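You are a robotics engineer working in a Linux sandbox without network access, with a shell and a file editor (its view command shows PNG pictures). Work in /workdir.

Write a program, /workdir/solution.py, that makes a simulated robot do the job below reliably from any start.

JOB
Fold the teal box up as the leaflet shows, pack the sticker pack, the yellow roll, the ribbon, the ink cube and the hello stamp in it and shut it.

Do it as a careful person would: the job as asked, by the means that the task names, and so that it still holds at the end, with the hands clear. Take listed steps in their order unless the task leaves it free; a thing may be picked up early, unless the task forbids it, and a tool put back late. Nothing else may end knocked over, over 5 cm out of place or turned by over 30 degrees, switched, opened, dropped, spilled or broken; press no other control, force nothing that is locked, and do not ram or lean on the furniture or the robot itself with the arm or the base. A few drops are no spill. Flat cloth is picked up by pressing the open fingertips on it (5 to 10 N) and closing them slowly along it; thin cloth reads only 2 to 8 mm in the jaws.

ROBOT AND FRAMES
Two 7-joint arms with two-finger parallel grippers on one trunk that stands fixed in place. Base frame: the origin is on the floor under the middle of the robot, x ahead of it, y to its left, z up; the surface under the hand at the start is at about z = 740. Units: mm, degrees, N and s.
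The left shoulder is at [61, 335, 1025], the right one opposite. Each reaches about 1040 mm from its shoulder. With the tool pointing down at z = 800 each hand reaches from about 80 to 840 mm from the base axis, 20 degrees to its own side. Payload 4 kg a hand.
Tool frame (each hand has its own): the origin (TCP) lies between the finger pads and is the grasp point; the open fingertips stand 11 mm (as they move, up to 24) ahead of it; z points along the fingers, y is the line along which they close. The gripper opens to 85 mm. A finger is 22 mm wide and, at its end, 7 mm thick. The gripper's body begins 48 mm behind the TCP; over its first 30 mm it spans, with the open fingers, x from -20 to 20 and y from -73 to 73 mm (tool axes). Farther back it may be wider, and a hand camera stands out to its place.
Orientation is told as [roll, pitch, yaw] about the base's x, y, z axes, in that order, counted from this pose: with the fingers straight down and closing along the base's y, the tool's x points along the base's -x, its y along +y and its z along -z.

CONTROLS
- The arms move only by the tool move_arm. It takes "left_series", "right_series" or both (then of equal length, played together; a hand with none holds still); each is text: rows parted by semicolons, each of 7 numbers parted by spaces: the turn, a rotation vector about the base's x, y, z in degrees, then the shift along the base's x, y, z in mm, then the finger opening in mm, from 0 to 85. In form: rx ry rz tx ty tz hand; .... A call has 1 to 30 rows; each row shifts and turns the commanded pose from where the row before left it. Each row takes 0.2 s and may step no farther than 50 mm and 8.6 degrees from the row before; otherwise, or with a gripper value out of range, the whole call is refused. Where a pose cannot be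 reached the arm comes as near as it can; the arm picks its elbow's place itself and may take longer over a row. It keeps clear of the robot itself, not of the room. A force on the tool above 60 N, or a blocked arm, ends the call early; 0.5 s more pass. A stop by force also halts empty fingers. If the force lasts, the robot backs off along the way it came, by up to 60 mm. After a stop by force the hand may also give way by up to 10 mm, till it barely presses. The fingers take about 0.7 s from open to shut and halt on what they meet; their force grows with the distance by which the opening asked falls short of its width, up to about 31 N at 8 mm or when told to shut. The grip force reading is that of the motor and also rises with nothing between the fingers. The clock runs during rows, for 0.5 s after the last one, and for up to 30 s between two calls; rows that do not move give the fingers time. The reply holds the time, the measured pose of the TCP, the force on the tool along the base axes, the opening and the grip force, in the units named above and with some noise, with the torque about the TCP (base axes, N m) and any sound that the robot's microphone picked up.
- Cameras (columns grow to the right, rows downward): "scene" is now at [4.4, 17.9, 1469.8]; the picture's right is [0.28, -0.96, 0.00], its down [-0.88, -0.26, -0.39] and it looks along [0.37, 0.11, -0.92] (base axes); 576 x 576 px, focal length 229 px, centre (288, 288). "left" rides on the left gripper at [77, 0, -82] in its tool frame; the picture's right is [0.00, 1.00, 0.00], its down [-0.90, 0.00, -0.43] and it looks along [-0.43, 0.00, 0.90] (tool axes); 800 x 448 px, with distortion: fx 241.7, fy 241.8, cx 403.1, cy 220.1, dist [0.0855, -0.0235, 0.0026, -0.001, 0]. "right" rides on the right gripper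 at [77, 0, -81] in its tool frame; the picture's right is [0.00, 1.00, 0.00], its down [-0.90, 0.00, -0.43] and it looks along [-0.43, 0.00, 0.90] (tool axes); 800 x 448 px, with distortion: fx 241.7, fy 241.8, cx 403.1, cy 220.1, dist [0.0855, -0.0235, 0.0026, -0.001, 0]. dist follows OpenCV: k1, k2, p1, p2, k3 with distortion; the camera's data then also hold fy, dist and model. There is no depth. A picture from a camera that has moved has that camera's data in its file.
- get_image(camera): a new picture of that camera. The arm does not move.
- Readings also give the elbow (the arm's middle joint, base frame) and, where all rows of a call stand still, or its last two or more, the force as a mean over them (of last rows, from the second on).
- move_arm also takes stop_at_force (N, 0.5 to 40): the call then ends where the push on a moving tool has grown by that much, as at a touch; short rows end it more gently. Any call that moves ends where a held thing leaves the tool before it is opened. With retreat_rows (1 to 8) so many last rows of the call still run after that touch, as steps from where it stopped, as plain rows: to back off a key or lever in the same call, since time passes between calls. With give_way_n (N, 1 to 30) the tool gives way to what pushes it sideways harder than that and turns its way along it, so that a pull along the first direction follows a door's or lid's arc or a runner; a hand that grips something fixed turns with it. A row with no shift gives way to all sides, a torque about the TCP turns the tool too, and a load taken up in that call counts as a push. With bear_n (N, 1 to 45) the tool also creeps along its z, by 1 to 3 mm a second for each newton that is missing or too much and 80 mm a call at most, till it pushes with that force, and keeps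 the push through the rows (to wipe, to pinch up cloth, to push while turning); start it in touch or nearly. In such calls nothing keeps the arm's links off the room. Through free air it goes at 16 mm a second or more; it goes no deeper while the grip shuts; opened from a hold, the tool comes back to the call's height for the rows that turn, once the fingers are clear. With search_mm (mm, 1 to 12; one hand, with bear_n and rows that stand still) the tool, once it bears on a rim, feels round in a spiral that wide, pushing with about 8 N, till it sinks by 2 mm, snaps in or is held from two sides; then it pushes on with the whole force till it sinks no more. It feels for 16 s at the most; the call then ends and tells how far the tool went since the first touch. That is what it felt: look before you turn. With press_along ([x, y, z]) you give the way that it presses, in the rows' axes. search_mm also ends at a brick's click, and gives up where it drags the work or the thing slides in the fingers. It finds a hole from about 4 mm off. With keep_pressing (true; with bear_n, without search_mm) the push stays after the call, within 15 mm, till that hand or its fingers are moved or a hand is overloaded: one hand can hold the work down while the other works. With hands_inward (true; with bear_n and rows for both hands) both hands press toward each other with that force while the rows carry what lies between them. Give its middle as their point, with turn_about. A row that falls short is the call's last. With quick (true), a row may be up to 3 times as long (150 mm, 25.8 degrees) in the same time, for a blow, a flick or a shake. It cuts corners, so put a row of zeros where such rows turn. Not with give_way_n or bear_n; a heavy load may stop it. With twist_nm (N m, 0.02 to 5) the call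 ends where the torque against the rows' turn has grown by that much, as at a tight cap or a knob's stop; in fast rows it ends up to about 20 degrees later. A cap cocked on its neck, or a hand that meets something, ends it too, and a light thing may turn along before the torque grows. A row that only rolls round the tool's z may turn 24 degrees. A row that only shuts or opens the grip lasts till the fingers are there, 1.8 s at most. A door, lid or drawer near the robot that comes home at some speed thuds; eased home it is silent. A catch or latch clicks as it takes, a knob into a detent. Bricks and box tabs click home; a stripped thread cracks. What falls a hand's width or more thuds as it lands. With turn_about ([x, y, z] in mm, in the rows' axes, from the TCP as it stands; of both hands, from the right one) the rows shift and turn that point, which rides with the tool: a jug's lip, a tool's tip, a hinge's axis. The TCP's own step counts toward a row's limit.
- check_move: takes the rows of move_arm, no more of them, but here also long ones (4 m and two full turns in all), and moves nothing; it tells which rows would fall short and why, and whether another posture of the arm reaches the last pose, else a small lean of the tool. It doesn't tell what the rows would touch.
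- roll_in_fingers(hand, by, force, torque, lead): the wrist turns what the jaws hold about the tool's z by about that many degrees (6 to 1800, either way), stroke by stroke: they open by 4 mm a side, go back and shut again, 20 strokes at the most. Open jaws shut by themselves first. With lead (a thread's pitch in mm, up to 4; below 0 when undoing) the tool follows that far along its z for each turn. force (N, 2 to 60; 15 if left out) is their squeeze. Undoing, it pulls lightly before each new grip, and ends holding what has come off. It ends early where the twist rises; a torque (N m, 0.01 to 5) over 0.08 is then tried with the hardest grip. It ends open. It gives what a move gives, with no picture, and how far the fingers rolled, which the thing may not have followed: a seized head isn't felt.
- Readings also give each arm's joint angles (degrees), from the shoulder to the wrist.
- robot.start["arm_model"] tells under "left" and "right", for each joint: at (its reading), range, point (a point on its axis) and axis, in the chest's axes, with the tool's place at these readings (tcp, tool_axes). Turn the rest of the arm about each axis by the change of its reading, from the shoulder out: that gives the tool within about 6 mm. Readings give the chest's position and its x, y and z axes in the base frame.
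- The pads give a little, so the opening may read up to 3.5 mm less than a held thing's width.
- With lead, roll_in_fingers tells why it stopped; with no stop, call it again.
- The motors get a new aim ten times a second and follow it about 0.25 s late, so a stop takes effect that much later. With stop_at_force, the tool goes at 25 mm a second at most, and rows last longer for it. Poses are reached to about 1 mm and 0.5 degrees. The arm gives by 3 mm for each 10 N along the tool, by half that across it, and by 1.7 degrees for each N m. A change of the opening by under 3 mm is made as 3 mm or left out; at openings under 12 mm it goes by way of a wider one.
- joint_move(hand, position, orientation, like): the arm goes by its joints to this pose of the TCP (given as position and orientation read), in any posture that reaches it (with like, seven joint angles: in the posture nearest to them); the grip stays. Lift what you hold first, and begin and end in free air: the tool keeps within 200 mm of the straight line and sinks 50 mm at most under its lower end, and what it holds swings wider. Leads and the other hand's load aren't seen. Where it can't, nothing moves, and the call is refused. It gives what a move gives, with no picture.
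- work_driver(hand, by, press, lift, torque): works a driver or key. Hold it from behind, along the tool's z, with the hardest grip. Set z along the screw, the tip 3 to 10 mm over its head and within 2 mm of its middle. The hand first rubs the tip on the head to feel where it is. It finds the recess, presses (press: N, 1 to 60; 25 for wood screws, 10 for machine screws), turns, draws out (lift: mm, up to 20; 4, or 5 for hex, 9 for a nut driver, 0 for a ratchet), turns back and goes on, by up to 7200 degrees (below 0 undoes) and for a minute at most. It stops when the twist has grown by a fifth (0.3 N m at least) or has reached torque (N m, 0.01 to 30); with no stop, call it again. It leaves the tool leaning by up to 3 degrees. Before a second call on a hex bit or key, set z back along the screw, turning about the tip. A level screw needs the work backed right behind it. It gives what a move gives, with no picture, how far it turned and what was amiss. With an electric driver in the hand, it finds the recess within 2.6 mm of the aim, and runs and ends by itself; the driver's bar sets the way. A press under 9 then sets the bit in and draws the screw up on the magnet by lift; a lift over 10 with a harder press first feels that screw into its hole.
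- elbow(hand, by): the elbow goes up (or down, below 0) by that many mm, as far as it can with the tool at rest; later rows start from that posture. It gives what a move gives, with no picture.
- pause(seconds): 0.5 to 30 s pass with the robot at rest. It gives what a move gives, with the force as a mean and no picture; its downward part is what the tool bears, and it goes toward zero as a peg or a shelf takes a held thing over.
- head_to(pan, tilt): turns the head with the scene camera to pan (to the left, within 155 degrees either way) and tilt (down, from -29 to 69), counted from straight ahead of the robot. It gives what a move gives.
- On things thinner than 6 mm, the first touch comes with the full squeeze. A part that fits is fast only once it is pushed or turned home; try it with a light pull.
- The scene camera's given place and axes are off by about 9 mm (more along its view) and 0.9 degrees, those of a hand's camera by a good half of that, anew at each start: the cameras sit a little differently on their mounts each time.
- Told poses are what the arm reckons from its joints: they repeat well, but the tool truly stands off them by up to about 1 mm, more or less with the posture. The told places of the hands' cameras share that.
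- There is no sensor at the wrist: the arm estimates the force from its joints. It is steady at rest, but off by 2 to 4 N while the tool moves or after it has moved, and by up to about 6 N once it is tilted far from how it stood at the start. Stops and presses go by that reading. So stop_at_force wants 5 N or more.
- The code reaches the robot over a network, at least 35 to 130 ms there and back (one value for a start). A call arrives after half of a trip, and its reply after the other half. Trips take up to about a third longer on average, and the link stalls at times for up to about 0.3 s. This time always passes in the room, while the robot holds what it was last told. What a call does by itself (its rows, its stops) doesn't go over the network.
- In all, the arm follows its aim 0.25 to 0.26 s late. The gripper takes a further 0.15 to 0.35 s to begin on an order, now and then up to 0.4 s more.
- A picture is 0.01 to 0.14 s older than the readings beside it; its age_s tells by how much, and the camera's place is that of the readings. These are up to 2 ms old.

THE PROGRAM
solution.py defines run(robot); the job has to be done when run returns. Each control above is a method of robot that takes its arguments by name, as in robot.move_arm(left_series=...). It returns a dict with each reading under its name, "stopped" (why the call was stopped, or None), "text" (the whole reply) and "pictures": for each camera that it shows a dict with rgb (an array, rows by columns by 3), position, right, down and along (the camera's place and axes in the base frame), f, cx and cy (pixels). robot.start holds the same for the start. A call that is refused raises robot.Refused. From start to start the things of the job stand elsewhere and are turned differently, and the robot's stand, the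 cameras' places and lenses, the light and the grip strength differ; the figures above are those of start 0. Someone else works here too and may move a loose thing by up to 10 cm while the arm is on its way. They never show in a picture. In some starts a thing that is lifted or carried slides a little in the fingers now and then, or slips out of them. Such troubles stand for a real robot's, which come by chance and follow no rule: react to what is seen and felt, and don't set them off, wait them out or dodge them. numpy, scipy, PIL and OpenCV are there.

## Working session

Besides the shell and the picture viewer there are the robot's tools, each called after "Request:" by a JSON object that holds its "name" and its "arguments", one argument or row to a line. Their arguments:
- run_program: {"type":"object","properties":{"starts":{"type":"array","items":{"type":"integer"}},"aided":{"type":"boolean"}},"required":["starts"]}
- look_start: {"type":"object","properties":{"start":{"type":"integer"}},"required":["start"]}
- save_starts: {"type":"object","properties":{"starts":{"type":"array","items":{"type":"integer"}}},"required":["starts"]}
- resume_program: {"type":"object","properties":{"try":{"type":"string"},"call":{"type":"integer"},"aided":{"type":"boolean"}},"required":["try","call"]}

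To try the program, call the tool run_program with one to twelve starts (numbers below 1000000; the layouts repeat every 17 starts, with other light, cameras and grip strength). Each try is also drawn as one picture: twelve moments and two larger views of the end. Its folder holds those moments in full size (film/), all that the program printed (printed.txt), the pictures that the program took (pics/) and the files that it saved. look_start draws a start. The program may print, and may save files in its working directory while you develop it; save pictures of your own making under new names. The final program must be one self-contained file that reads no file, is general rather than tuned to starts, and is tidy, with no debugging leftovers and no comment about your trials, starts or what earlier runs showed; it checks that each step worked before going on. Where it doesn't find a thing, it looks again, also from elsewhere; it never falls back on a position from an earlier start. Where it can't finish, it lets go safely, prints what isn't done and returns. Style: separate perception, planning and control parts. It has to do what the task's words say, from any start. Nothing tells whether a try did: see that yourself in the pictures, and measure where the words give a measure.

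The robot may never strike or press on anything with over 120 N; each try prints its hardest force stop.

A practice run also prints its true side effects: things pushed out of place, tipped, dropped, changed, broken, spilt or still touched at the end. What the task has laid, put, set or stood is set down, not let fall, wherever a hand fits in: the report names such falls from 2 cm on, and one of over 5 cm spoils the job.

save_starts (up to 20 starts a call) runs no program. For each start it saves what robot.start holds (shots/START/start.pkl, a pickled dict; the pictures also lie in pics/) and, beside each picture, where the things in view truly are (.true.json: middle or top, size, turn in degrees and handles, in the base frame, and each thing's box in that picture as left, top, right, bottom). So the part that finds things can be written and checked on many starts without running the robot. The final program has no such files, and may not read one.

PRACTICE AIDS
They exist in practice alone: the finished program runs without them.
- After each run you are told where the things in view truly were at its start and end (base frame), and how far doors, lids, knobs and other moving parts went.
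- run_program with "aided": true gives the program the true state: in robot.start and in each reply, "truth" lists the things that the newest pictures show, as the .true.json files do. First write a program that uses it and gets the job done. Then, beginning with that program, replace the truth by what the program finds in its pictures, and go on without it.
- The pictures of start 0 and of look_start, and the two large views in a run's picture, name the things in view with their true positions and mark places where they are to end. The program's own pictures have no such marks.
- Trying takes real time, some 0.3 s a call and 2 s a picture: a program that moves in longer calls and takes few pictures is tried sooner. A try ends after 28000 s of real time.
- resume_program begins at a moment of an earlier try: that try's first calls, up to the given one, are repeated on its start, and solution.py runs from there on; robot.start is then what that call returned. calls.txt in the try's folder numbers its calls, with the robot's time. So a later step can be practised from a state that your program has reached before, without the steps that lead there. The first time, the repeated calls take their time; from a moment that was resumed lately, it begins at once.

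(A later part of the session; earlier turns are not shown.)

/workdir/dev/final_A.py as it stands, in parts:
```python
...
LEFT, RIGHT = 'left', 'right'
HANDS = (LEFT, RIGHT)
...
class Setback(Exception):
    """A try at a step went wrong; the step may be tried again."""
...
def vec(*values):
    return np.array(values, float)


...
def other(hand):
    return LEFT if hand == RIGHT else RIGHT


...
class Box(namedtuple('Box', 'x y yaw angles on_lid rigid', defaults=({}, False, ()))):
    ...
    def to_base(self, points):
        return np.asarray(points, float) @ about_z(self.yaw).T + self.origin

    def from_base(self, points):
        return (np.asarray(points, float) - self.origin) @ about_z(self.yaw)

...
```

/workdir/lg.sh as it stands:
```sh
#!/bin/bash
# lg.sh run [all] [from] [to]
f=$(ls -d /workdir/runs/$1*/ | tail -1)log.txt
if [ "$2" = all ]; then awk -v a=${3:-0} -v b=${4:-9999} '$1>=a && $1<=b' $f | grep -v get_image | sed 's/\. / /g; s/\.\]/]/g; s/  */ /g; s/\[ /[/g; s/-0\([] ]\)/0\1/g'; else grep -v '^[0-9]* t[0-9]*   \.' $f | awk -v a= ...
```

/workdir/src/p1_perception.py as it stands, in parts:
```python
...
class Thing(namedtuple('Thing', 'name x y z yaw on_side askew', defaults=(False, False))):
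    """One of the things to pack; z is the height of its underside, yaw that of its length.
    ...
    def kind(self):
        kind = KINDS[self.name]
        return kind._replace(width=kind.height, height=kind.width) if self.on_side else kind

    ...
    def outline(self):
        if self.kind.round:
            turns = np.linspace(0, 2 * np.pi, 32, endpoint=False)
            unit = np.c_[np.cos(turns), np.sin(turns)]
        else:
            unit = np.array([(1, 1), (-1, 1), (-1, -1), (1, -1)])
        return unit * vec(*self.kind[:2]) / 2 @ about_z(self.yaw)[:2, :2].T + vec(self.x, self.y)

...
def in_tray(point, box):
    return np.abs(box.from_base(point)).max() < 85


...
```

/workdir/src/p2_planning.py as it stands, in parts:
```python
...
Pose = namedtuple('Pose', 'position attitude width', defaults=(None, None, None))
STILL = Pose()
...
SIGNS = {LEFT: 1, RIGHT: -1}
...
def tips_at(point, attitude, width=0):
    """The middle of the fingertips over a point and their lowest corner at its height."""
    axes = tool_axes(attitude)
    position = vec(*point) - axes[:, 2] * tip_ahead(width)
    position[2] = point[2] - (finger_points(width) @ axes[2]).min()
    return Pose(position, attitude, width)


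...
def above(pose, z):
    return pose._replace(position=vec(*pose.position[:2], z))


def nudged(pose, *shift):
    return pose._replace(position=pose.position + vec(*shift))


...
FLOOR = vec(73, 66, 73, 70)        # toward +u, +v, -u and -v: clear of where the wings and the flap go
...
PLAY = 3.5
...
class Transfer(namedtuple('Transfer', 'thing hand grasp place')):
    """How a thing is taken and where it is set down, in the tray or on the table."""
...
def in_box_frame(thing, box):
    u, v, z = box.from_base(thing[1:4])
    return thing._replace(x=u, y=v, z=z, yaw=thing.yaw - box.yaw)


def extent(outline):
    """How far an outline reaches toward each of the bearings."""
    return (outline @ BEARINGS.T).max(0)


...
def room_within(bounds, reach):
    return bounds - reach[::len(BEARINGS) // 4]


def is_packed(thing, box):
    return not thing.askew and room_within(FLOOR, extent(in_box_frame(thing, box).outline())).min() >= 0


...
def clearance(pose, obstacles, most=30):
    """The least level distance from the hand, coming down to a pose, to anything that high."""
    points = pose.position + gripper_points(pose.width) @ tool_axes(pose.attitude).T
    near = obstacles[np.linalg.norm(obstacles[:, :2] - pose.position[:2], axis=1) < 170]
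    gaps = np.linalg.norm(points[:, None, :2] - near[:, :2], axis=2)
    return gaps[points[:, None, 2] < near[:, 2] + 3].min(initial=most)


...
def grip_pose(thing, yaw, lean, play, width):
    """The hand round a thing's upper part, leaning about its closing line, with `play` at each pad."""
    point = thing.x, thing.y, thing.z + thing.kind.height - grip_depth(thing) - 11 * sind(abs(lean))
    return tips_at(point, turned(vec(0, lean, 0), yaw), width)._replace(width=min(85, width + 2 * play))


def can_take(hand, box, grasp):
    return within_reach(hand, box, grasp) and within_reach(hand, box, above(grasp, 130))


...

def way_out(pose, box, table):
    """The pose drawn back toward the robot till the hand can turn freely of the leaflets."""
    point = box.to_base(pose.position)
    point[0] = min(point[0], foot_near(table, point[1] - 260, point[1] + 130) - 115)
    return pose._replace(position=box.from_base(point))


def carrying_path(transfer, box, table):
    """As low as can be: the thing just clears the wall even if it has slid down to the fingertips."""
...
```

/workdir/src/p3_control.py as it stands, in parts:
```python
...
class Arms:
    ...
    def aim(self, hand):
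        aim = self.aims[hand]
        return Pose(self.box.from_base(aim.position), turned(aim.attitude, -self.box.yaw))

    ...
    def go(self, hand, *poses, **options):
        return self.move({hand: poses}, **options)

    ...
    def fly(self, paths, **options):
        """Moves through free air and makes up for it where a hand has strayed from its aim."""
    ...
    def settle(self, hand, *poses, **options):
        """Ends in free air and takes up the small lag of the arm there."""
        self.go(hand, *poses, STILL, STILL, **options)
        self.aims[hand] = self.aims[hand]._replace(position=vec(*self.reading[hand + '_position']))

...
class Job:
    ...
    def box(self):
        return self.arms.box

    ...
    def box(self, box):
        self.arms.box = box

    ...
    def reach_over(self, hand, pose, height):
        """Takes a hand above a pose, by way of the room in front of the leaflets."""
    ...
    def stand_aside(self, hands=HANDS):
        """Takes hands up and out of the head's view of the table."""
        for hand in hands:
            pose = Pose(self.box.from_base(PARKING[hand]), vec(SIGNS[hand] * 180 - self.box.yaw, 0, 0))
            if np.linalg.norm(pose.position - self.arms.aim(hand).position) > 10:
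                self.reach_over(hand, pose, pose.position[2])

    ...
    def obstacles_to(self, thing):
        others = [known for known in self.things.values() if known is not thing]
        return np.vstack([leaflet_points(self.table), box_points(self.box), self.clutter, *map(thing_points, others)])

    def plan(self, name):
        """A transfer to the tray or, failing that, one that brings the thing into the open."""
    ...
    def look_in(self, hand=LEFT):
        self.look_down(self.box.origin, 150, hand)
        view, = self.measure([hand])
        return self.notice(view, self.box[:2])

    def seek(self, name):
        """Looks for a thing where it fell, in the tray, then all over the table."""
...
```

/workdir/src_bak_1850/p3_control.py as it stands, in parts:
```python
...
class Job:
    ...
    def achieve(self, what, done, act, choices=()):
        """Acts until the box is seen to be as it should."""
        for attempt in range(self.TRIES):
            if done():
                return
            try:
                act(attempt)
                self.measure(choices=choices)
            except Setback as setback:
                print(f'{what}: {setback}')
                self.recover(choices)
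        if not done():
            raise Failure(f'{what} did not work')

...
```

```bash
cd /workdir && sed -n 540,852p src/p3_control.py
```

```text
        goal = work_place(self.box, self.table, self.things.values(), ROOM_TO_TIP)
        if abs(goal.y - self.box.y) > 14 or abs(goal.x - self.box.x) > 20 or abs(self.box.yaw) > 5:
            self.slide_box(goal, *tray_grip(self.box))

        def act(_):
            tilt = int(self.box.angle('back'))
            self.get_set(LEFT, tray_lifter(tilt, -9), HOLD_BACK_WALL, 105 + 2 * tilt)
            self.arms.settle(LEFT, tray_lifter(tilt, -9), step=25)
            self.arms.go(LEFT, *[tray_lifter(a, 7) for a in (tilt, *range(tilt + 4, 30, 4))], STILL, STILL, step=6)
            self.arms.go(LEFT, *[tray_lifter(a, 6) for a in range(34, 96, 6)], *[STILL] * 20)
            self.arms.go(LEFT, *[tray_lifter(a, 4) for a in range(86, 55, -6)],
                         tray_lifter(52, 0), tray_lifter(50, -30))

        self.box = self.box._replace(on_lid=True)
        self.achieve('creasing the back wall', lambda: self.box.angle('back') > 28, act,
                     [{'back': angle} for angle in np.arange(0, 61, 1.5)])

    def fold_lid(self):
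        self.travel({RIGHT: LID_FOLDS[0].ready()}, 130)
        for fold in LID_FOLDS:
            self.fold_flat(fold, HOLD_LID)

    def lower_tray(self):
        def act(_):
            tilt = self.box.angle('back')
            self.travel({LEFT: on_rim(tilt + 6), RIGHT: Pose(vec(0, -290, 0), (-180, 0, 0), 0)}, 210)
            self.measure()
            self.arms.settle(LEFT, on_rim(tilt + 6), step=25)
            self.arms.go(LEFT, *map(on_rim, np.linspace(tilt, 0, 9)), on_rim(0, 4), STILL, STILL, step=8)
            self.arms.go(LEFT, on_rim(0, -15), step=6)
            self.arms.go(LEFT, above(on_rim(0), 130))
            self.box = self.box._replace(on_lid=False)

        self.achieve('lowering the tray', lambda: not self.box.on_lid, act)

    # ---- packing ---------------------------------------------------------------------

    def notice(self, view, around=None):
        """Takes note of the things that a view shows and returns their names.

        The head sees less sharply than the hands, so it only tells where a thing has moved.
        """
        seen = find_things(view, self.table, self.box, around, self.fallen)
        missed = [known for name, known in self.things.items() if name not in seen]
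        for name, thing in list(seen.items()):
            if (thing.askew or view.camera == 'scene') and self.is_packed(name):
                del seen[name]
            elif name in self.things and math.dist(thing[1:3], self.things[name][1:3]) < 12:
                if view.camera != 'scene':
                    self.things[name] = thing
            elif in_tray(thing[1:4], self.box) and name not in self.lifted or is_part_of(thing, missed):
                del seen[name]
            else:
                self.things[name] = thing
        return seen.keys()

    def obstacles_to(self, thing):
        others = [known for known in self.things.values() if known is not thing]
        return np.vstack([leaflet_points(self.table), box_points(self.box), self.clutter, *map(thing_points, others)])

    def plan(self, name):
        """A transfer to the tray or, failing that, one that brings the thing into the open."""
        thing, obstacles = self.things[name], self.obstacles_to(self.things[name])
        packed = {known.name: in_box_frame(known, self.box) for known in self.things.values()
                  if known is not thing and in_tray(known[1:4], self.box)}
        queue = [thing] + [Thing(later, 0, 0, 0, 0) for later in SLOTS if later not in (name, *packed)]
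        for slot in () if thing.askew else free_slots(queue, packed.values()):
            transfer = plan_transfer(thing, slot, self.box, obstacles)
            if transfer:
                return transfer
        nearby = [known for known in self.things.values() if math.dist(known[1:3], thing[1:3]) < 90]
        for known in sorted(nearby, key=lambda known: math.dist(known[1:3], thing[1:3])):
            transfer = plan_shift(known, self.box, self.table, self.obstacles_to(known))
            if transfer:
                return transfer
        return None

    def look_down(self, point, height, hand=LEFT):
        """Brings a hand's camera straight over a point that is given in the base frame."""
        pose = Pose(self.box.from_base(point) - vec(45, 0, 0), vec(180 * SIGNS[hand] - self.box.yaw, 0, 0), 85)
        self.stand_aside([other(hand)])
        self.reach_over(hand, way_out(pose, self.box, self.table), height)

    def look_in(self, hand=LEFT):
        self.look_down(self.box.origin, 150, hand)
        view, = self.measure([hand])
        return self.notice(view, self.box[:2])

    def seek(self, name):
        """Looks for a thing where it fell, in the tray, then all over the table."""
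        if name in self.fallen:
            self.look_down(self.fallen[name], 150)
            if name in self.notice(self.view(LEFT), self.fallen[name][:2]):
                return
        if name in self.look_in():
            return
        self.stand_aside()
        if not any(name in self.notice(scene) for scene in self.scene_views()):
            for y in (0, 200, 400):
                self.look_down(vec(max(425, self.table.near + 165), y, TABLE_TOP), 230)
                if name in self.notice(self.view(LEFT)):
                    return
            raise Setback('it is not to be seen')

    def home_in(self, name):
        """Brings a hand over what is to be taken, till a close look shows it where it is expected.

        Returns the transfer, or None if the thing turns out to be packed.
        """
        for _ in range(self.TRIES):
            if name not in self.things:
                self.seek(name)
            if self.is_packed(name):
                return None
            transfer = self.plan(name)
            if transfer is None:
                del self.things[name]
                raise Setback('there is no room to take it')
            known = transfer.thing
            self.stand_aside([other(transfer.hand)])
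            self.reach_over(transfer.hand, transfer.grasp, 105)
            if known.name not in self.notice(self.view(transfer.hand), known[1:3]):
                del self.things[known.name]
            elif math.dist(known[1:3], self.things[known.name][1:3]) < 12 and not self.is_packed(name):
                closer = self.plan(name)
                if closer and (closer.thing.name, closer.hand) == (known.name, transfer.hand):
                    return closer
        raise Setback('it was not found at close range')

    def pick(self, transfer):
        """Takes a thing; a fallen one may turn out to lie otherwise than it seemed."""
        arms, (thing, hand, grasp, place) = self.arms, transfer
        widths = [way.kind.width for way in (thing.postures() if thing.name in self.fallen else [thing])]
        self.reach_over(hand, grasp, 105)
        arms.settle(hand, nudged(grasp, 0, 0, 60 if thing.askew else 28), step=30)
        if arms.go(hand, grasp, step=10, stop_at_force=12):
            if not thing.askew or arms.aim(hand).position[2] > grasp.position[2] + 25:
                raise Setback('the fingers met something on their way down')
            arms.shift(hand, 0, 0, 4)
        arms.go(hand, *[Pose(width=min(widths) - 9)] * 5)
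        held = arms.width(hand) + 1
        if transfer.into_tray:
            width = min(widths, key=lambda width: abs(held - width))
            good, opening = abs(held - width) <= 4, width + 2 * PLAY
        else:
            good, opening = held > min(widths) - 4, held + 16
        if not good:
            raise Setback('it is not between the fingers')
        del self.things[thing.name]
        self.lifted.add(thing.name)
        self.load = transfer._replace(place=place._replace(width=opening))

    def place(self):
        arms, transfer, box = self.arms, self.load, self.box
        thing, hand, grasp, place = transfer
        path = carrying_path(transfer, box, self.table)
        arms.go(hand, path[0], step=15, carrying=True)
        arms.fly({hand: [*path[1:], STILL]}, step=35, carrying=True)
        if transfer.into_tray:
            self.measure([hand])
            if box.distance_to(self.box) > 20:
                self.box = box
                raise Setback('the box has moved')
        arms.settle(hand, path[-1], carrying=True)
        arms.go(hand, nudged(place, 0, 0, -2)._replace(width=None), step=10, stop_at_force=7, carrying=True)
        if transfer.into_tray and arms.aim(hand).position[2] > place.position[2] + 12:
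            raise Setback('it does not go down to the floor')
        self.unload(place)
        if not transfer.into_tray:
            x, y, z = thing[1:4] + box.to_base(place.position) - box.to_base(grasp.position)
            self.things[thing.name] = thing._replace(x=x, y=y, z=z)

    def unload(self, pose):
        hand, self.load = self.load.hand, None
        self.arms.go(hand, *[Pose(width=pose.width)] * 4)
        self.arms.go(hand, above(self.arms.aim(hand), 90), step=20)

    def put_back(self):
        """Sets what a hand still holds down where it was taken from, or notes where it fell."""
        arms, load = self.arms, self.load
        if load and arms.width(load.hand) > arms.aims[load.hand].width + 3:
            grasp, height = load.grasp._replace(width=None), max(100, arms.aim(load.hand).position[2])
            start, end = above(arms.aim(load.hand), height), above(grasp, height)
            arms.go(load.hand, start, way_out(start, self.box, self.table),
                    way_out(end, self.box, self.table), end, nudged(grasp, 0, 0, 25))
            arms.go(load.hand, grasp, step=10, stop_at_force=7)
            self.unload(load.grasp)
            self.things[load.thing.name] = load.thing
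        elif load:
            self.fallen[load.thing.name] = arms.aims[load.hand].position
        self.load = None

    def is_packed(self, name):
        return name in self.things and is_packed(self.things[name], self.box)

    def pack(self, name):
        upset = False
        for _ in range(3 * self.TRIES):
            try:
                if upset:
                    self.bring_back()
                    self.look_in()
                    upset = False
                transfer = self.home_in(name)
                if transfer is None:
                    return
                self.pick(transfer)
                self.place()
                if transfer.into_tray:
                    self.look_in(transfer.hand)
            except Setback as setback:
                print(f'packing the {name}: {setback}')
                upset = True
                self.recover()
        if upset or not self.is_packed(name):
            raise Failure(f'the {name} could not be packed')

    # ---- shutting --------------------------------------------------------------------

    def swing_lid(self, start, path):
        """Raises the back wall and half shuts the lid, while the other hand keeps the tray down."""
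        arms = self.arms
        arms.settle(LEFT, on_rim(0, -8), step=25)
        free = arms.force(LEFT)
        arms.go(LEFT, on_rim(0, 7), STILL, STILL, step=4)
        if (arms.force(LEFT) - free)[2] < 5:
            raise Setback('the front wall is not held down')
        arms.settle(RIGHT, start, step=25)
        arms.go(RIGHT, *path, STILL, STILL, step=12)
        arms.go(LEFT, on_rim(0, -8), nudged(on_rim(0, -8), 0, 45, 0), step=12)

    def tuck_flap(self, lid):
        """Bends the flap in and keeps it so while the lid comes down, till it is behind the wall."""
        arms, bending = self.arms, max(70, lid)
        arms.move({RIGHT: [braced_pusher(a) for a in range(lid, bending + 1, 3)],
                   LEFT: [nudged(flap_pusher(bending, 55), 0, 30, 0)]}, step=12)
        arms.settle(LEFT)
        arms.go(LEFT, *[flap_pusher(bending, a) for a in range(50, 186 - bending, 5)], STILL, STILL, step=6)
        angles = range(bending + 2, 83, 2)
        arms.move({RIGHT: [braced_pusher(a) for a in angles] + [STILL] * 2,
                   LEFT: [flap_pusher(a, 185 - a) for a in angles]}, step=3)
        arms.shift(LEFT, 0, 25, 5, step=8)
        arms.shift(LEFT, 0, 70, 60)

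    def press_lid(self):
        arms = self.arms
        arms.go(RIGHT, *[braced_pusher(a) for a in (84, 86, 88, 90)], braced_pusher(90, -2), *[STILL] * 10, step=3)
        arms.shift(RIGHT, 0, -4, 10, step=4)
        arms.shift(RIGHT, 0, -4, 25, wait=10, step=4)
        arms.shift(RIGHT, 0, -40, 175, wait=5, step=20)

    def shut(self):
        def closing():
            return self.box.angle('back') + self.box.angle('lid')

        def is_shut():
            return self.box.angle('back') > 80 and closing() > 173

        def act(_):
            self.bring_back()
            arms, lid = self.arms, max(55, int(closing()) - 90)
            if closing() < 145:
                start, path = lid_path(self.box.angle('back'), self.box.angle('lid'))
                self.travel({LEFT: on_rim(0), RIGHT: start}, 200)
                self.measure()
                self.swing_lid(start, path)
            else:
                self.travel({LEFT: nudged(on_rim(0), 0, 70, 0), RIGHT: braced_pusher(lid, 15)}, 200)
                self.measure()
                if is_shut():
                    return
                arms.settle(RIGHT, nudged(braced_pusher(lid, 15), 0, -8, 0), step=20)
                arms.go(RIGHT, braced_pusher(lid), step=4)
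            if lid < 79:
                self.tuck_flap(lid)
            self.press_lid()
            self.box = self.box.folded({'back': 88, 'lid': 91, 'flap': 87})

        for name in SLOTS:
            self.pack(name)
        self.achieve('shutting the lid', is_shut, act, lid_choices())

    def give_up(self):
        try:
            self.release(headroom(self.box, lid_choices()))
        except Setback as setback:
            print(f'drawing back: {setback}')

    # ---- the whole -------------------------------------------------------------------

    def steps(self):
        return [('finding the blank', self.survey),
                ('the sides', self.fold_sides),
                ('the ears', self.fold_ears),
                ('the front wall', self.fold_front),
                ('the back wall', self.crease_back),
                ('the wings and the flap', self.fold_lid),
                ('setting the tray down', self.lower_tray),
                *[(f'packing the {name}', lambda name=name: self.pack(name)) for name in SLOTS],
                ('shutting the box', self.shut)]


def run(robot):
    job = Job(robot)
    steps = job.steps()
    for index, (_, step) in enumerate(steps):
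        try:
            step()
        except (Failure, Setback) as problem:
            print(f'Stopped, since {problem}. Not done: ' + ', '.join(name for name, _ in steps[index:]) + '.')
            job.give_up()
            return
    print('The box is folded, packed and shut.')
```

```bash
cd /workdir && python3 - <<'E'
import cv2, numpy as np
a=cv2.imread('runs/093_start6647/pics/359_right.png'); b=cv2.imread('runs/093_start7758/pics/470_right.png')
cv2.imwrite('pics/n.png', np.hstack([a[:,150:650],b[:,150:650]]))
E
cat runs/093_start5532/printed.txt | head -30; cat mk.sh; cat dev/x_fall.py; cat dev/x_block.py; cat src/p0_model.py | sed -n 60,142p
```

```text
packing the sticker pack: it slipped out of the fingers
packing the sticker pack: there is no room to take it
packing the sticker pack: there is no room to take it
packing the sticker pack: there is no room to take it
packing the sticker pack: there is no room to take it
packing the sticker pack: there is no room to take it
packing the sticker pack: there is no room to take it
packing the sticker pack: there is no room to take it
packing the sticker pack: there is no room to take it
packing the sticker pack: there is no room to take it
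packing the sticker pack: there is no room to take it
packing the sticker pack: there is no room to take it
Stopped, since the sticker pack could not be packed. Not done: packing the sticker pack, packing the yellow roll, packing the ribbon, packing the ink cube, packing the hello stamp, shutting the box.
#!/bin/bash
# mk.sh [run|-] [call | sN (start of step N)] [stop-after|-] [experiment file]
cd /workdir; cat src/p*.py dev/hook.py $4 > solution.py
if [ -n "$1" ] && [ "$1" != - ]; then
python3 - "$1" "$2" <<'PY'
import sys, glob, pickle, os
d = sorted(glob.glob('/workdir/runs/%s*/' % sys.argv[1]))[-1]; k = sys.argv[2]
if os.path.exists(d+'states.pkl'):
    S = pickle.load(open(d+'states.pkl', 'rb'))
    st = next(s for n, s in sorted(S.items()) if s[1] == int(k[1:])) if k[0] == 's' else S[int(k)]
else:
    i, n, state, box, aims = pickle.load(open(d+'state%s.pkl' % k[1:], 'rb')); st = (n, i, dict(state, box=box, aims=aims))
pickle.dump(st, open('/workdir/dev/resume.pkl', 'wb')); print(d, 'call', st[0], 'step', st[1])
PY
sed -i "s#^_RESUME = None#_RESUME = '/workdir/dev/resume.pkl'#" solution.py; fi
if [ -n "$3" ] && [ "$3" != - ]; then sed -i "s#^_STOP_AFTER = None#_STOP_AFTER = $3#" solution.py; fi
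python3 -c "import solution"
_WATCH = ()
def experiment(job, arms):
    th = job.things['sticker pack']; aim = arms.aim(LEFT)
    yaw = aim.attitude[0]; end = min(np.arange(-360, 361, 180), key=lambda e: abs(e - yaw))
    tr = Transfer(th, LEFT, aim._replace(width=72), grip_pose(Thing('sticker pack', 32, 22, 3, 0), end, 0, PLAY, 50))
    path = carrying_path(tr, job.box, job.table)
    arms.go(LEFT, path[0], step=15); arms.fly({LEFT: [*path[1:], STILL]}, step=35)
    print(arms.width(LEFT))
    arms.go(LEFT, *[Pose(width=62)]*4); arms.shift(LEFT, 0, 0, 60, wait=3)
_WATCH = ()
def experiment(job, arms):
    th = job.things['sticker pack']; aim = arms.aim(LEFT); rb = in_box_frame(job.things['ribbon'], job.box)
    yaw = aim.attitude[0]
    side = about_z(yaw)[:, 1]; side = side * (1 if side[0] < 0 else -1)
    spot = vec(rb.x, rb.y, 0) + side * _GAP
    tgt = Pose(vec(*spot[:2], aim.position[2]))
    arms.shift(LEFT, 0, 0, 45, step=15); arms.go(LEFT, above(tgt, aim.position[2] + 45), STILL, STILL)
    arms.go(LEFT, above(tgt, aim.position[2] + _DROP), STILL, step=10, stop_at_force=7)
    arms.go(LEFT, *[Pose(width=54)]*4); arms.go(LEFT, above(tgt, 110), step=20)
    job.fallen['sticker pack'] = job.box.to_base(tgt.position); job.lifted.add(th.name); del job.things[th.name]
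    return True
# The box
# ======================================================================================

CARD = 3.0
Panel = namedtuple('Panel', 'parent point axis outline')


def _panels():
    """Each panel of the flat blank: its hinge on its parent and its convex outline."""
    def span(half, v0, v1):
        return [(-half, v0), (half, v0), (half, v1), (-half, v1)]

    panels = {
        'base': Panel(None, None, None, span(86, -81, 81)),
        'front': Panel('base', (0, 81), (1, 0, 0), span(87.2, 81, 126.5)),
        'rim': Panel('front', (0, 126.5), (1, 0, 0), span(83, 126.5, 133.5)),
        'inner': Panel('rim', (0, 133.5), (1, 0, 0), [(-82.8, 133.5), (82.8, 133.5), (80, 176), (-80, 176)]),
        'back': Panel('base', (0, -81), (-1, 0, 0), span(86, -126, -81)),
        'lid': Panel('back', (0, -126), (-1, 0, 0), span(81, -277, -126)),
        'flap': Panel('lid', (0, -277), (-1, 0, 0), [(-65.4, -315.4), (65.4, -315.4), (77.8, -277), (-77.8, -277)]),
    }
    for side, s in (('far', 1), ('near', -1)):
        def mirrored(*outline):
            return [(s * u, v) for u, v in outline][::s]

        panels[side + ' side'] = Panel('base', (86 * s, 0), (0, -s, 0), mirrored(
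            (86, -79), (130.9, -79), (130.9, 77.5), (86, 77.5)))
        panels[side + ' front ear'] = Panel(side + ' side', (0, 77.5), (1, 0, 0), mirrored(
            (89, 77.5), (128.5, 77.5), (128.5, 117.2), (118.6, 136.9), (89, 136.9)))
        panels[side + ' back ear'] = Panel(side + ' side', (0, -79), (-1, 0, 0), mirrored(
            (89.4, -130.3), (118.8, -130.3), (129.2, -110.3), (129.2, -79), (89.4, -79)))
        panels[side + ' wing'] = Panel('lid', (81 * s, 0), (0, -s, 0), mirrored(
            (81, -273), (118.6, -257.7), (118.6, -173.3), (107.5, -152), (93.8, -136.8), (81, -132)))
        panels[side + ' tab'] = Panel('inner', (0, 176), (1, 0, 0), mirrored(
            (30, 176), (63, 176), (63, 179), (30, 179)))
    return panels


PANELS = _panels()


class Box(namedtuple('Box', 'x y yaw angles on_lid rigid', defaults=({}, False, ()))):
    """Where the box is on the table and how far each crease is folded.

    With `on_lid`, the back wall and the lid lie on the table and the tray is tipped up instead.
    The creases named in `rigid` are locked and need no measuring.
    """

    @property
    def origin(self):
        return vec(self.x, self.y, TABLE_TOP)

    def moved(self, x, y, yaw):
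        return self._replace(x=x, y=y, yaw=yaw)

    def folded(self, angles):
        return self._replace(angles={**self.angles, **angles})

    def angle(self, name):
        return self.angles.get(name, 0.0)

    def to_base(self, points):
        return np.asarray(points, float) @ about_z(self.yaw).T + self.origin

    def from_base(self, points):
        return (np.asarray(points, float) - self.origin) @ about_z(self.yaw)

    def distance_to(self, box):
        """How far the box's front and back ends lie from those of another place, at most."""
        ends = [(0, 150, 0), (0, -200, 0)]
        return np.linalg.norm(self.to_base(ends) - box.to_base(ends), axis=1).max()

    def frames(self):
        """For each panel, the turn and the shift that take it from the flat blank to its place."""
        def hinged(frame, panel, angle):
            fold, point = rotation(vec(*panel.axis) * angle), vec(*panel.point, CARD / 2)
            return frame[0] @ fold, frame[0] @ (point - fold @ point) + frame[1]

        frames = {'base': hinged((about_z(self.yaw), self.origin), PANELS['back'], -self.angle('back') * self.on_lid)}
        for name, panel in PANELS.items():
            if panel.parent:
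                frames[name] = hinged(frames[panel.parent], panel, self.angle(name))
        return np.array([f[0] for f in frames.values()]), np.array([f[1] for f in frames.values()])
```

View /workdir/pics/n.png

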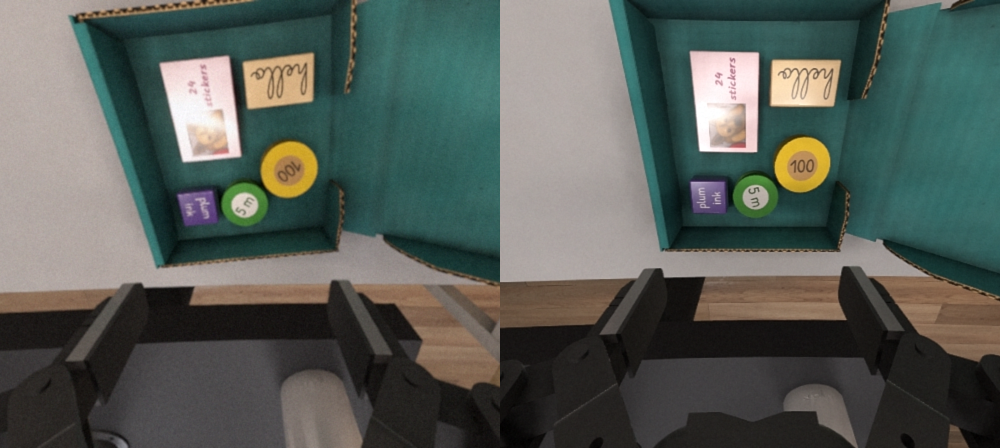

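```bash
cd /workdir && grep -n "Kind\b\|^KINDS" -A0 src/p1_perception.py; sed -n '/^Kind = /,/^def find_things/p' src/p1_perception.py | head -150; sed -n '/^def in_tray/,/^def /p' src/p1_perception.py; cat dev/hook.py; tail -30 runs/093_start5532/calls.txt | cut -c1-160 | head -5
```

```text
415:Kind = namedtuple('Kind', 'length width height round vivid')
416:KINDS = {
417:    'ribbon': Kind(42, 42, 18, True, True),
418:    'ink cube': Kind(33, 33, 19, False, True),
419:    'yellow roll': Kind(47, 47, 22, True, True),
420:    'sticker pack': Kind(70, 50, 16, False, False),
421:    'hello stamp': Kind(50, 30, 20, False, False),
Kind = namedtuple('Kind', 'length width height round vivid')
KINDS = {
    'ribbon': Kind(42, 42, 18, True, True),
    'ink cube': Kind(33, 33, 19, False, True),
    'yellow roll': Kind(47, 47, 22, True, True),
    'sticker pack': Kind(70, 50, 16, False, False),
    'hello stamp': Kind(50, 30, 20, False, False),
}
TRAY_MOUTH = [(u, v, 46) for u in (-81, 81) for v in (-75, 72)]
TRAY_SHADE = 1.5


class Thing(namedtuple('Thing', 'name x y z yaw on_side askew', defaults=(False, False))):
    """One of the things to pack; z is the height of its underside, yaw that of its length.

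    One that is `askew` seems to lean or to lie on something, so its place is only roughly known.
    """

    @property
    def kind(self):
        kind = KINDS[self.name]
        return kind._replace(width=kind.height, height=kind.width) if self.on_side else kind

    def postures(self):
        """The ways in which it may lie after a fall."""
        kind = KINDS[self.name]
        return [self._replace(on_side=on_side) for on_side in (False, True)[:1 + (kind.width < 40)]]

    def outline(self):
        if self.kind.round:
            turns = np.linspace(0, 2 * np.pi, 32, endpoint=False)
            unit = np.c_[np.cos(turns), np.sin(turns)]
        else:
            unit = np.array([(1, 1), (-1, 1), (-1, -1), (1, -1)])
        return unit * vec(*self.kind[:2]) / 2 @ about_z(self.yaw)[:2, :2].T + vec(self.x, self.y)

    def corners(self):
        return np.array([(*p, self.z + h) for p in self.outline() for h in (0, self.kind.height)])


def in_tray(point, box):
    return np.abs(box.from_base(point)).max() < 85


def is_part_of(thing, others):
    """Whether what looks like a pale thing may be no more than the label on one of the others."""
    return not thing.kind.vivid and any(cv2.pointPolygonTest(np.float32(other.outline()), thing[1:3], True) > -3
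                                        for other in others)


def colour_masks(ratio):
    """For each thing, the cells that have its colour."""
    r, g, b = np.moveaxis(ratio, -1, 0)
    lit = ratio.max(-1) > 0.3
    return {
        'ribbon': lit & (g > 1.3 * r) & (b < 0.72 * g),
        'ink cube': lit & (b > 1.2 * g) & (r > 0.98 * g) & (b > 1.08 * r),
        'yellow roll': lit & (b < 0.55 * g) & (g > 0.72 * r) & (g < 1.2 * r),
        'sticker pack': (r > 1.05) & (r > 0.96 * g) & (r < 1.5 * g) & (b > 0.92 * g),
        'hello stamp': lit & (b > 0.42 * g) & (b < 0.9 * g) & (r > 0.98 * g) & (r < 1.6 * g),
    }


def leaflet_corners(foot):
    back = vec(LEAFLET_SLOPE * LEAFLET_HEIGHT, 0, LEAFLET_HEIGHT)
    return np.array([vec(*end, TABLE_TOP) + offset for end in foot for offset in (0, back, vec(200, 0, 0))])


def patches(plan, mask, least, most):
    """The connected parts of a mask, filled to their hulls, with an area in the range (mm2)."""
    for contour in cv2.findContours(mask.astype(np.uint8), cv2.RETR_EXTERNAL, cv2.CHAIN_APPROX_NONE)[0]:
        hull = cv2.convexHull(contour)
        if least < cv2.contourArea(hull) * plan.step ** 2 < most:
            yield cv2.fillConvexPoly(np.zeros(mask.shape, np.uint8), hull, 1) > 0


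def find_things(view, table, box, around=None, fallen=()):
def in_tray(point, box):
    return np.abs(box.from_base(point)).max() < 85


def is_part_of(thing, others):


# ---- practice hook ----
import pickle as _pk, sys as _sys, traceback as _tb
np.set_printoptions(suppress=True, precision=1, linewidth=200)
_RESUME = None
_STOP_AFTER = None
_WATCH = ()
_N = {'left side': 'far side', 'right side': 'near side', 'left front ear': 'far front ear', 'left back ear': 'far back ear', 'right front ear': 'near front ear',
      'right back ear': 'near back ear', 'front wall': 'front', 'wall top': 'rim', 'inner wall': 'inner', 'back wall': 'back', 'lid': 'lid', 'lid flap': 'flap',
      'left lid wing': 'far wing', 'right lid wing': 'near wing'}
class _Log:
    def __init__(s, robot):
        s.robot, s.start, s.Refused, s.n, s.t, s.truth, s.f, s.npic = robot, robot.start, robot.Refused, 0, 0, {}, open('log.txt', 'w'), 0
        s.states = {}
    def dump(s):
        job = s.job
        s.states[s.n] = (s.n, s.step, dict(settled=dict(job.settled), fallen=dict(job.fallen), slide=job.slide and (tuple(job.slide[0]), job.slide[1], tuple(job.slide[2])), lifted=set(job.lifted), mounts=job.mounts, clutter=job.clutter, table=job.table and tuple(job.table), things={n: tuple(t) for n, t in job.things.items()},
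                         hold=next((k for k, v in globals().items() if k.startswith('HOLD_') and v is job.hold), None), box=tuple(job.box), aims={h: tuple(a) for h, a in job.arms.aims.items()}))
    def say(s, *a): print('%d t%.0f' % (s.n, s.t), *a, file=s.f, flush=True)
    def __getattr__(s, name):
        def call(**k):
            r = getattr(s.robot, name)(**k); s.n += 1; s.t = r.get('time', s.t)
            for t in (r.get('truth') or []): s.truth[t['name']] = t
            fr = _sys._getframe(1)
            while fr.f_code.co_name in ('move', 'go', 'shift', 'settle', 'view', '<listcomp>'): fr = fr.f_back
            if name == 'move_arm':
                heard = re.search(r'heard:[^\n]*', r['text'])
                s.say('  .', fr.f_code.co_name, fr.f_lineno, *['%s %s F%s w%.1f' % (h[0], s.job.box.from_base(r[h+'_position']).round(), (vec(*r[h+'_ft_force']) @ about_z(s.job.box.yaw)).round(), r[h+'_width']) for h in HANDS],
                      'j%d,%d' % tuple(r[h+'_joint angles'][5] for h in HANDS), s.job.angles(*_WATCH), heard.group(0) if heard else '', r['stopped'] or '', ' '.join(l for l in r['text'].splitlines() if 'out of reach' in l or 'joint angles' in l) if 'out of reach' in r['text'] else '')
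            else: s.npic += name == 'get_image'; s.say('  .', name, k, 'pic', s.npic)
            s.dump()
            return r
        return call
def _dev(robot):
    log = _Log(robot); job = Job(log); log.job = job
    mb = measure_box
    def measure_box2(views, box, choices=()):
        b = mb(views, box, choices); T = log.truth
        out = ['M', *['%.2f' % agreement([v], b) for v in views], 'all %.2f' % agreement(views, b), vec(*b[:3])]
        if 'teal box' in T:
            t = T['teal box']; c = (b.frames()[0][0] @ vec(0, 0, 1.5)+b.frames()[1][0])
            out += ['err', vec(c[0]-t['centre'][0], c[1]-t['centre'][1], wrap(b.yaw-t['yaw']-180))]
        for k, n in _N.items():
            t = T.get('teal box '+k, {}).get('now')
            if n in b.angles or (t and abs(t) > 3): out.append('%s %.0f/%s' % (''.join(w[0] for w in n.split()) if ' ' in n else n, b.angle(n), '?' if t is None else '%.0f' % t))
        log.say(*out)
        _pk.dump(dict(npic=log.npic, cams=[v.camera for v in views], box=tuple(box), choices=list(choices), out=tuple(b), mounts=job.mounts,
                      truth={n: T.get('teal box '+k, {}).get('now') for k, n in _N.items()}), open('m%03d.pkl' % log.n, 'wb'))
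        return b
    globals()['measure_box'] = measure_box2
    ft = find_things
    def find_things2(view, table, box, around=None, fallen=()):
        things = ft(view, table, box, around, fallen); out = []
        for n, t in things.items():
            tr = log.truth.get(n)
            out.append("%s %s" % (n.split()[-1]+"_SIDE"*t.on_side+"_ASKEW"*t.askew, np.r_[box.from_base((t.x, t.y, 0))[:2], t.yaw-box.yaw]) + (' e%s' % vec(t.x-tr['centre'][0], t.y-tr['centre'][1], 0 if t.kind.round else wrap(t.yaw-tr['yaw'], 90)) if tr else ''))
        log.say('T', view.camera, *out); return things
    globals()['find_things'] = find_things2
    globals()['print'] = lambda *a, **k: (__import__('builtins').print(*a, **k), None if 'file' in k else log.say('!!', *a))
    steps = job.steps(); log.step = 0
    def angles(*names): return ' '.join('%s=%.1f' % (n, log.truth.get('teal box '+k, {}).get('now', -99)) for k, n in _N.items() if n in names)
    job.log, job.angles = log, angles
    if _RESUME:
        log.n, log.step, state = _pk.load(open(_RESUME, 'rb'))
        job.box = Box(*state['box'][:5]); job.box = job.box.folded(LOCKED_TRAY)._replace(rigid=tuple(LOCKED_TRAY)) if log.step > 3 else job.box; job.settled = {'far back ear': 88, 'near back ear': 88} if log.step > 2 else state.get('settled', {}); job.lifted = state.get('lifted', set(list(SLOTS)[:max(0, log.step-7)])); job.fallen = state.get('fallen', {}); job.fallen = job.fallen if isinstance(job.fallen, dict) else {n: state['aims']['left'][0] for n in job.fallen}; sl = state.get('slide'); job.slide = sl and (Box(*sl[0]), sl[1], Pose(*sl[2])); job.arms.aims = {h: Pose(*a) for h, a in state['aims'].items()}
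        job.mounts, job.clutter, job.table = state['mounts'], state['clutter'], Table(*state['table'])
        job.things = {n: Thing(*t) for n, t in state['things'].items()}
        job.hold = state['hold'] and globals()[state['hold']]
    try:
        if 'experiment' in globals():
            if not experiment(job, job.arms): return
        for i, (name, step) in list(enumerate(steps))[log.step:]:
            log.step = i; log.dump(); log.say('=====', i, name)
            try: step()
            except (Failure, Setback) as p:
                print('Stopped at', name, p); job.give_up(); return
            if i == _STOP_AFTER: break
        print('done t=%.0f' % log.t)
    finally:
        log.dump(); _pk.dump(log.states, open('states.pkl', 'wb'))
run = _dev
299 880.0 s move_arm
300 882.1 s move_arm
301 882.1 s get_image
302 913.7 s move_arm
303 915.6 s move_arm
```

```bash
cd /workdir && python3 - <<'E'
p='src/p2_planning.py'; s=open(p).read()
s=s.replace('''def way_out(pose, box, table):''','''def plan_drag(thing, box, obstacles):
    """The hand, its pose on top of a thing that lies by a wall and the shift that frees it, or None."""
    local, obstacles = in_box_frame(thing, box), box.from_base(obstacles)
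    lack = np.minimum(room_within(FLOOR - 9, extent(local.outline())), 0)
    shift, options = vec(*(lack[:2] - lack[2:]), 0), []
    for hand, turn, lean in itertools.product(HANDS, (180, 90, 270), (0, 15)):
        attitude = vec(SIGNS[hand] * turn, *(lean * shift[:2] / max(np.linalg.norm(shift), 1)))
        pose = tips_at((local.x, local.y, local.z + local.kind.height), attitude)
        room = clearance(pose, obstacles, 5)
        if room > 1.5 and can_take(hand, box, pose):
            options.append((room - lean / 8 - 3 * (hand == RIGHT), (hand, pose, shift)))
    return max(options, key=lambda option: option[0], default=(0, None))[1]


def way_out(pose, box, table):''',1)
open(p,'w').write(s)
p='src/p3_control.py'; s=open(p).read()
s=s.replace('''    def home_in(self, name):''','''    def draw_in(self, name):
        """Draws a thing off the tray's wall with the shut fingertips on its top.  Returns whether it tried."""
        arms, thing = self.arms, self.things[name]
        if thing.askew or not in_tray(thing[1:4], self.box):
            return False
        drag = plan_drag(thing, self.box, self.obstacles_to(thing))
        if drag is None:
            return False
        hand, pose, shift = drag
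        self.stand_aside([other(hand)])
        self.reach_over(hand, pose, 105)
        del self.things[name]
        arms.settle(hand, nudged(pose, 0, 0, 30), step=30)
        if arms.go(hand, nudged(pose, 0, 0, 3), step=10, stop_at_force=12):
            raise Setback('the fingers met something on their way down')
        arms.go(hand, nudged(pose, 0, 0, -3), STILL, step=3)
        arms.shift(hand, *shift, wait=1, step=4)
        arms.go(hand, above(arms.aim(hand), 90), step=20)
        self.look_in(hand)
        return True

    def home_in(self, name):''',1)
s=s.replace('''        for _ in range(self.TRIES):
            if name not in self.things:
                self.seek(name)
            if self.is_packed(name):
                return None
            transfer = self.plan(name)
            if transfer is None:
''','''        for attempt in range(self.TRIES):
            if name not in self.things:
                self.seek(name)
            if self.is_packed(name):
                return None
            transfer = self.plan(name)
            if attempt < 2 and not (transfer and transfer.into_tray) and self.draw_in(name):
                continue
            if transfer is None:
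''',1)
open(p,'w').write(s)
E
cat > dev/x_wall.py <<'E'
_WATCH = ()
def experiment(job, arms):
    th = job.things['sticker pack']; aim = arms.aim(LEFT)
    yaw = aim.attitude[0]; end = min(np.arange(-360, 361, 180), key=lambda e: abs(e - yaw))
    tr = Transfer(th, LEFT, aim._replace(width=72), grip_pose(Thing('sticker pack', 43, 30, 3, 0), end, 0, PLAY, 50))
    path = carrying_path(tr, job.box, job.table)
    arms.go(LEFT, path[0], step=15); arms.fly({LEFT: [*path[1:], STILL]}, step=35)
    arms.go(LEFT, nudged(tr.place, 0, 0, -1)._replace(width=None), step=10, stop_at_force=7)
    arms.go(LEFT, *[Pose(width=58)]*4); arms.shift(LEFT, 0, 0, 60, wait=1)
    pusher = tips_at((43, -15, 8), (end, 0, 0))
    arms.go(LEFT, above(pusher, 90), STILL, STILL, STILL); arms.go(LEFT, pusher, step=15)
    arms.go(LEFT, nudged(pusher, 0, 29, 0), STILL, step=4); arms.go(LEFT, pusher, above(pusher, 100), step=15)
    job.fallen['sticker pack'] = job.box.to_base((43, 46, 0)); job.lifted.add(th.name); del job.things[th.name]
    return True
E
./lg.sh 084_start90 all 284 294 | cut -c1-200; ./mk.sh 084_start90 291 7 dev/x_wall.py
```

```text
284 t751 M 0.77 0.79 all 0.81 [401 -239.5 3.1] err [0 -0.5 0.1] fs 89/89 ns 89/89 ffe 90/90 fbe 88/86 nfe 90/90 nbe 88/86 front 90/89 rim 81/80 inner 98/99 back 40/38 flap 50/52 fw 98/98 nw 97/94
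284 t751 ===== 7 packing the sticker pack
285 t756 fly 1428 l [-1 85 130] F[-1 2 1] w0.0 r [-39 -319 259] F[0 1 0] w0.0 j36,67 near side=88.7 near front ear=89.6 front=89.4 rim=79.7 inner=99.2 
286 t762 fly 1428 l [-14 323 105] F[2 0 0] w72.0 r [-39 -319 259] F[-1 1 0] w0.0 j40,67 near side=88.7 near front ear=89.6 front=89.4 rim=79.7 inner=99.2 
287 t762 T left ribbon [90.1 278.2 -3.1] e[-0.4 1.3 0 ] cube [-101.2 313.7 -22.6] e[-1.3 1.1 1.5] roll [-20.7 420.6 -3.1] e[-0.8 2.4 0 ] pack [-14.7 322.9 73.4] e[-0.4 0.1 0.5] stamp [118.7 454.4 76.4
288 t766 fly 1428 l [-14 323 105] F[2 0 0] w72.0 r [-39 -319 259] F[-1 1 0] w0.0 j40,67 near side=88.7 near front ear=89.6 front=89.4 rim=79.7 inner=99.2 
289 t767 pick 1947 l [-15 323 56] F[-1 0 1] w72.0 r [-39 -319 259] F[0 0 0] w0.0 j32,67 near side=88.7 near front ear=89.6 front=89.4 rim=79.7 inner=99.2 
290 t769 pick 1948 l [-14 323 29] F[1 -2 1] w72.0 r [-39 -319 259] F[0 0 0] w0.0 j28,67 near side=88.7 near front ear=89.6 front=89.4 rim=79.7 inner=99.2 
291 t771 pick 1950 l [-14 323 29] F[1 -1 1] w49.2 r [-39 -319 259] F[0 0 0] w0.0 j28,67 near side=88.7 near front ear=89.6 front=89.4 rim=79.7 inner=99.2 
292 t772 place 1961 l [-15 323 66] F[1 1 0] w49.2 r [-39 -319 259] F[0 0 0] w0.0 j34,67 near side=88.7 near front ear=89.6 front=89.4 rim=79.7 inner=99.2 
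293 t775 fly 1428 l [32 23 97] F[-1 2 1] w38.9 r [-39 -319 259] F[0 0 0] w0.0 j76,67 near side=88.7 near front ear=89.6 front=89.4 rim=79.7 inner=99.2 stopped in row 14 (left hand): the held thing lef
293 t775 !! packing the sticker pack: it slipped out of the fingers
294 t778 release 1621 l [31 23 214] F[3 3 1] w41.3 r [-39 -319 259] F[0 0 0] w0.0 j92,67 near side=88.7 near front ear=89.6 front=89.4 rim=79.7 inner=99.2 
/workdir/runs/084_start90/ call 291 step 7
```

```bash
cd /workdir && ls -d runs/08[4-9]* runs/09[01]* | while read d; do [ -f $d/states.pkl ] && echo $d $(wc -l < $d/calls.txt) "$(grep -c slipped $d/printed.txt)" $(grep -n "===== 7" $d/log.txt | head -1 | cut -d: -f2 | cut -d' ' -f1); done | tail -30
```

```text
runs/084_start74 401 1 262
runs/084_start75 348 1 232
runs/084_start76 356 0 259
runs/084_start77 112 0
runs/084_start78 348 0 251
runs/084_start79 111 0
runs/084_start80 327 0 230
runs/084_start81 347 0 248
runs/084_start82 372 1 227
runs/084_start83 346 1 230
runs/084_start88 401 0 303
runs/084_start90 381 1 284
runs/085_start90 318 0 299
runs/086_start90 300 1
runs/087_start90 298 0
runs/088_start90 295 0
runs/089_start90 325 0 296
runs/090_start90 340 1 296
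runs/091_start77 319 0 221
runs/091_start79 343 0 231
runs/091_start84 325 0 212
runs/091_start85 359 0 245
runs/091_start86 405 1 277
runs/091_start87 372 0 274
runs/091_start89 333 0 236
runs/091_start91 391 0 294
runs/091_start93 341 0 243
runs/091_start94 340 0 242
runs/091_start95 342 0 245
runs/091_start96 336 0 238
```

```bash
cd /workdir && ./lg.sh 091_start84 all 212 228 | cut -c1-150; 
```

```text
212 t529 M 0.79 0.69 all 0.75 [416.8 -230.3 -0.1] err [-0.2 -2.3 -0.1] fs 89/89 ns 89/89 ffe 90/90 fbe 89/87 nfe 90/90 nbe 88/86 front 90/89 rim 81/80
212 t529 ===== 7 packing the sticker pack
213 t534 fly 1496 l [-1 85 130] F[0 -2 0] w0.0 r [-36 -331 259] F[1 0 0] w0.0 j42,66 near side=88.6 near front ear=89.6 front=89.4 rim=79.6 inner=99.4
214 t540 fly 1496 l [73 335 105] F[0 0 0] w72.2 r [-35 -331 259] F[1 0 0] w0.0 j48,66 near side=88.6 near front ear=89.6 front=89.4 rim=79.6 inner=99.
215 t540 T left ribbon [153.4 258.9 0.1] e[-0.3 0.3 0 ] cube [-81 335 -52.4] e[0.5 -0.1 0.5] pack [73.5 332.8 78.1] e[0 -1.6 1 ]
216 t543 fly 1496 l [72 333 105] F[-1 -1 1] w71.8 r [-35 -331 259] F[1 0 0] w0.0 j48,66 near side=88.6 near front ear=89.6 front=89.4 rim=79.6 inner=9
217 t545 pick 2040 l [72 333 57] F[0 0 0] w71.8 r [-35 -331 259] F[1 0 0] w0.0 j42,66 near side=88.6 near front ear=89.6 front=89.4 rim=79.6 inner=99.
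218 t547 pick 2041 l [73 333 29] F[-1 0 1] w71.8 r [-35 -331 259] F[1 0 0] w0.0 j38,66 near side=88.6 near front ear=89.6 front=89.4 rim=79.6 inner=99
219 t549 pick 2045 l [74 332 30] F[-1 0 0] w49.2 r [-35 -331 259] F[1 0 0] w0.0 j38,66 near side=88.6 near front ear=89.6 front=89.4 rim=79.6 inner=99
220 t550 place 2062 l [74 332 66] F[0 -1 0] w49.2 r [-35 -331 259] F[1 0 0] w0.0 j43,66 near side=88.6 near front ear=89.6 front=89.4 rim=79.6 inner=9
221 t554 fly 1496 l [32 22 75] F[-1 0 0] w49.2 r [-36 -330 259] F[0 0 0] w0.0 j72,66 near side=88.6 near front ear=89.6 front=89.4 rim=79.6 inner=99.4
222 t554 M 0.63 all 0.63 [416.9 -227.7 0 ] err [-0.1 0.3 0 ] fs 89/89 ns 89/89 ffe 90/90 fbe 89/87 nfe 90/90 nbe 87/86 front 90/89 rim 81/80 inner 98/
223 t556 place 2069 l [32 22 74] F[0 -1 0] w49.2 r [-36 -333 259] F[0 0 0] w0.0 j72,66 near side=88.6 near front ear=89.6 front=89.4 rim=79.6 inner=99
224 t558 place 2070 l [32 23 33] F[-1 1 6] w49.2 r [-36 -333 259] F[0 0 0] w0.0 j68,66 near side=88.6 near front ear=89.6 front=89.4 rim=79.6 inner=99
225 t560 unload 2080 l [32 23 31] F[0 0 1] w57.4 r [-36 -333 259] F[0 0 0] w0.0 j67,66 near side=88.6 near front ear=89.6 front=89.4 rim=79.6 inner=99
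226 t561 unload 2081 l [32 23 90] F[1 0 1] w57.4 r [-36 -333 259] F[0 0 0] w0.0 j74,66 near side=88.6 near front ear=89.6 front=89.4 rim=79.6 inner=99
227 t568 fly 1496 l [-45 1 151] F[2 1 0] w85.1 r [-36 -333 259] F[0 1 1] w0.0 j74,66 near side=88.6 near front ear=89.6 front=89.4 rim=79.6 inner=99.4
228 t568 M 0.87 all 0.87 [416.1 -228.5 0 ] err [-0.9 -0.5 0 ] fs 89/89 ns 89/89 ffe 90/90 fbe 89/87 nfe 90/90 nbe 88/86 front 90/89 rim 81/80 inner 98
228 t568 T left pack [33.3 23.2 0 ] e[-0.6 -0.3 0 ]
228 t568 ===== 8 packing the yellow roll
```

```bash
cd /workdir && cat > dev/x_wall.py <<'E'
_WATCH = ()
def experiment(job, arms):
    end = arms.aim(LEFT).attitude[0]
    pusher = tips_at((32, -18, 8), (end, 0, 0))
    arms.go(LEFT, above(pusher, 90), STILL, STILL, STILL); arms.go(LEFT, pusher, step=15)
    arms.go(LEFT, nudged(pusher, 0, 33, 0), STILL, step=4); arms.go(LEFT, pusher, step=15)
    pusher = tips_at((-22, 46, 8), (end, 0, 0))
    arms.go(LEFT, above(arms.aim(LEFT), 90), above(pusher, 90), STILL); arms.go(LEFT, pusher, step=15)
    arms.go(LEFT, nudged(pusher, 24, 0, 0), STILL, step=4); arms.go(LEFT, pusher, above(pusher, 100), step=15)
    job.fallen['sticker pack'] = job.box.to_base((43, 46, 0)); job.lifted.add('sticker pack'); job.things.pop('sticker pack', None)
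    return True
E
./mk.sh 091_start84 226 8 dev/x_wall.py
```

```text
/workdir/runs/091_start84/ call 226 step 7
```

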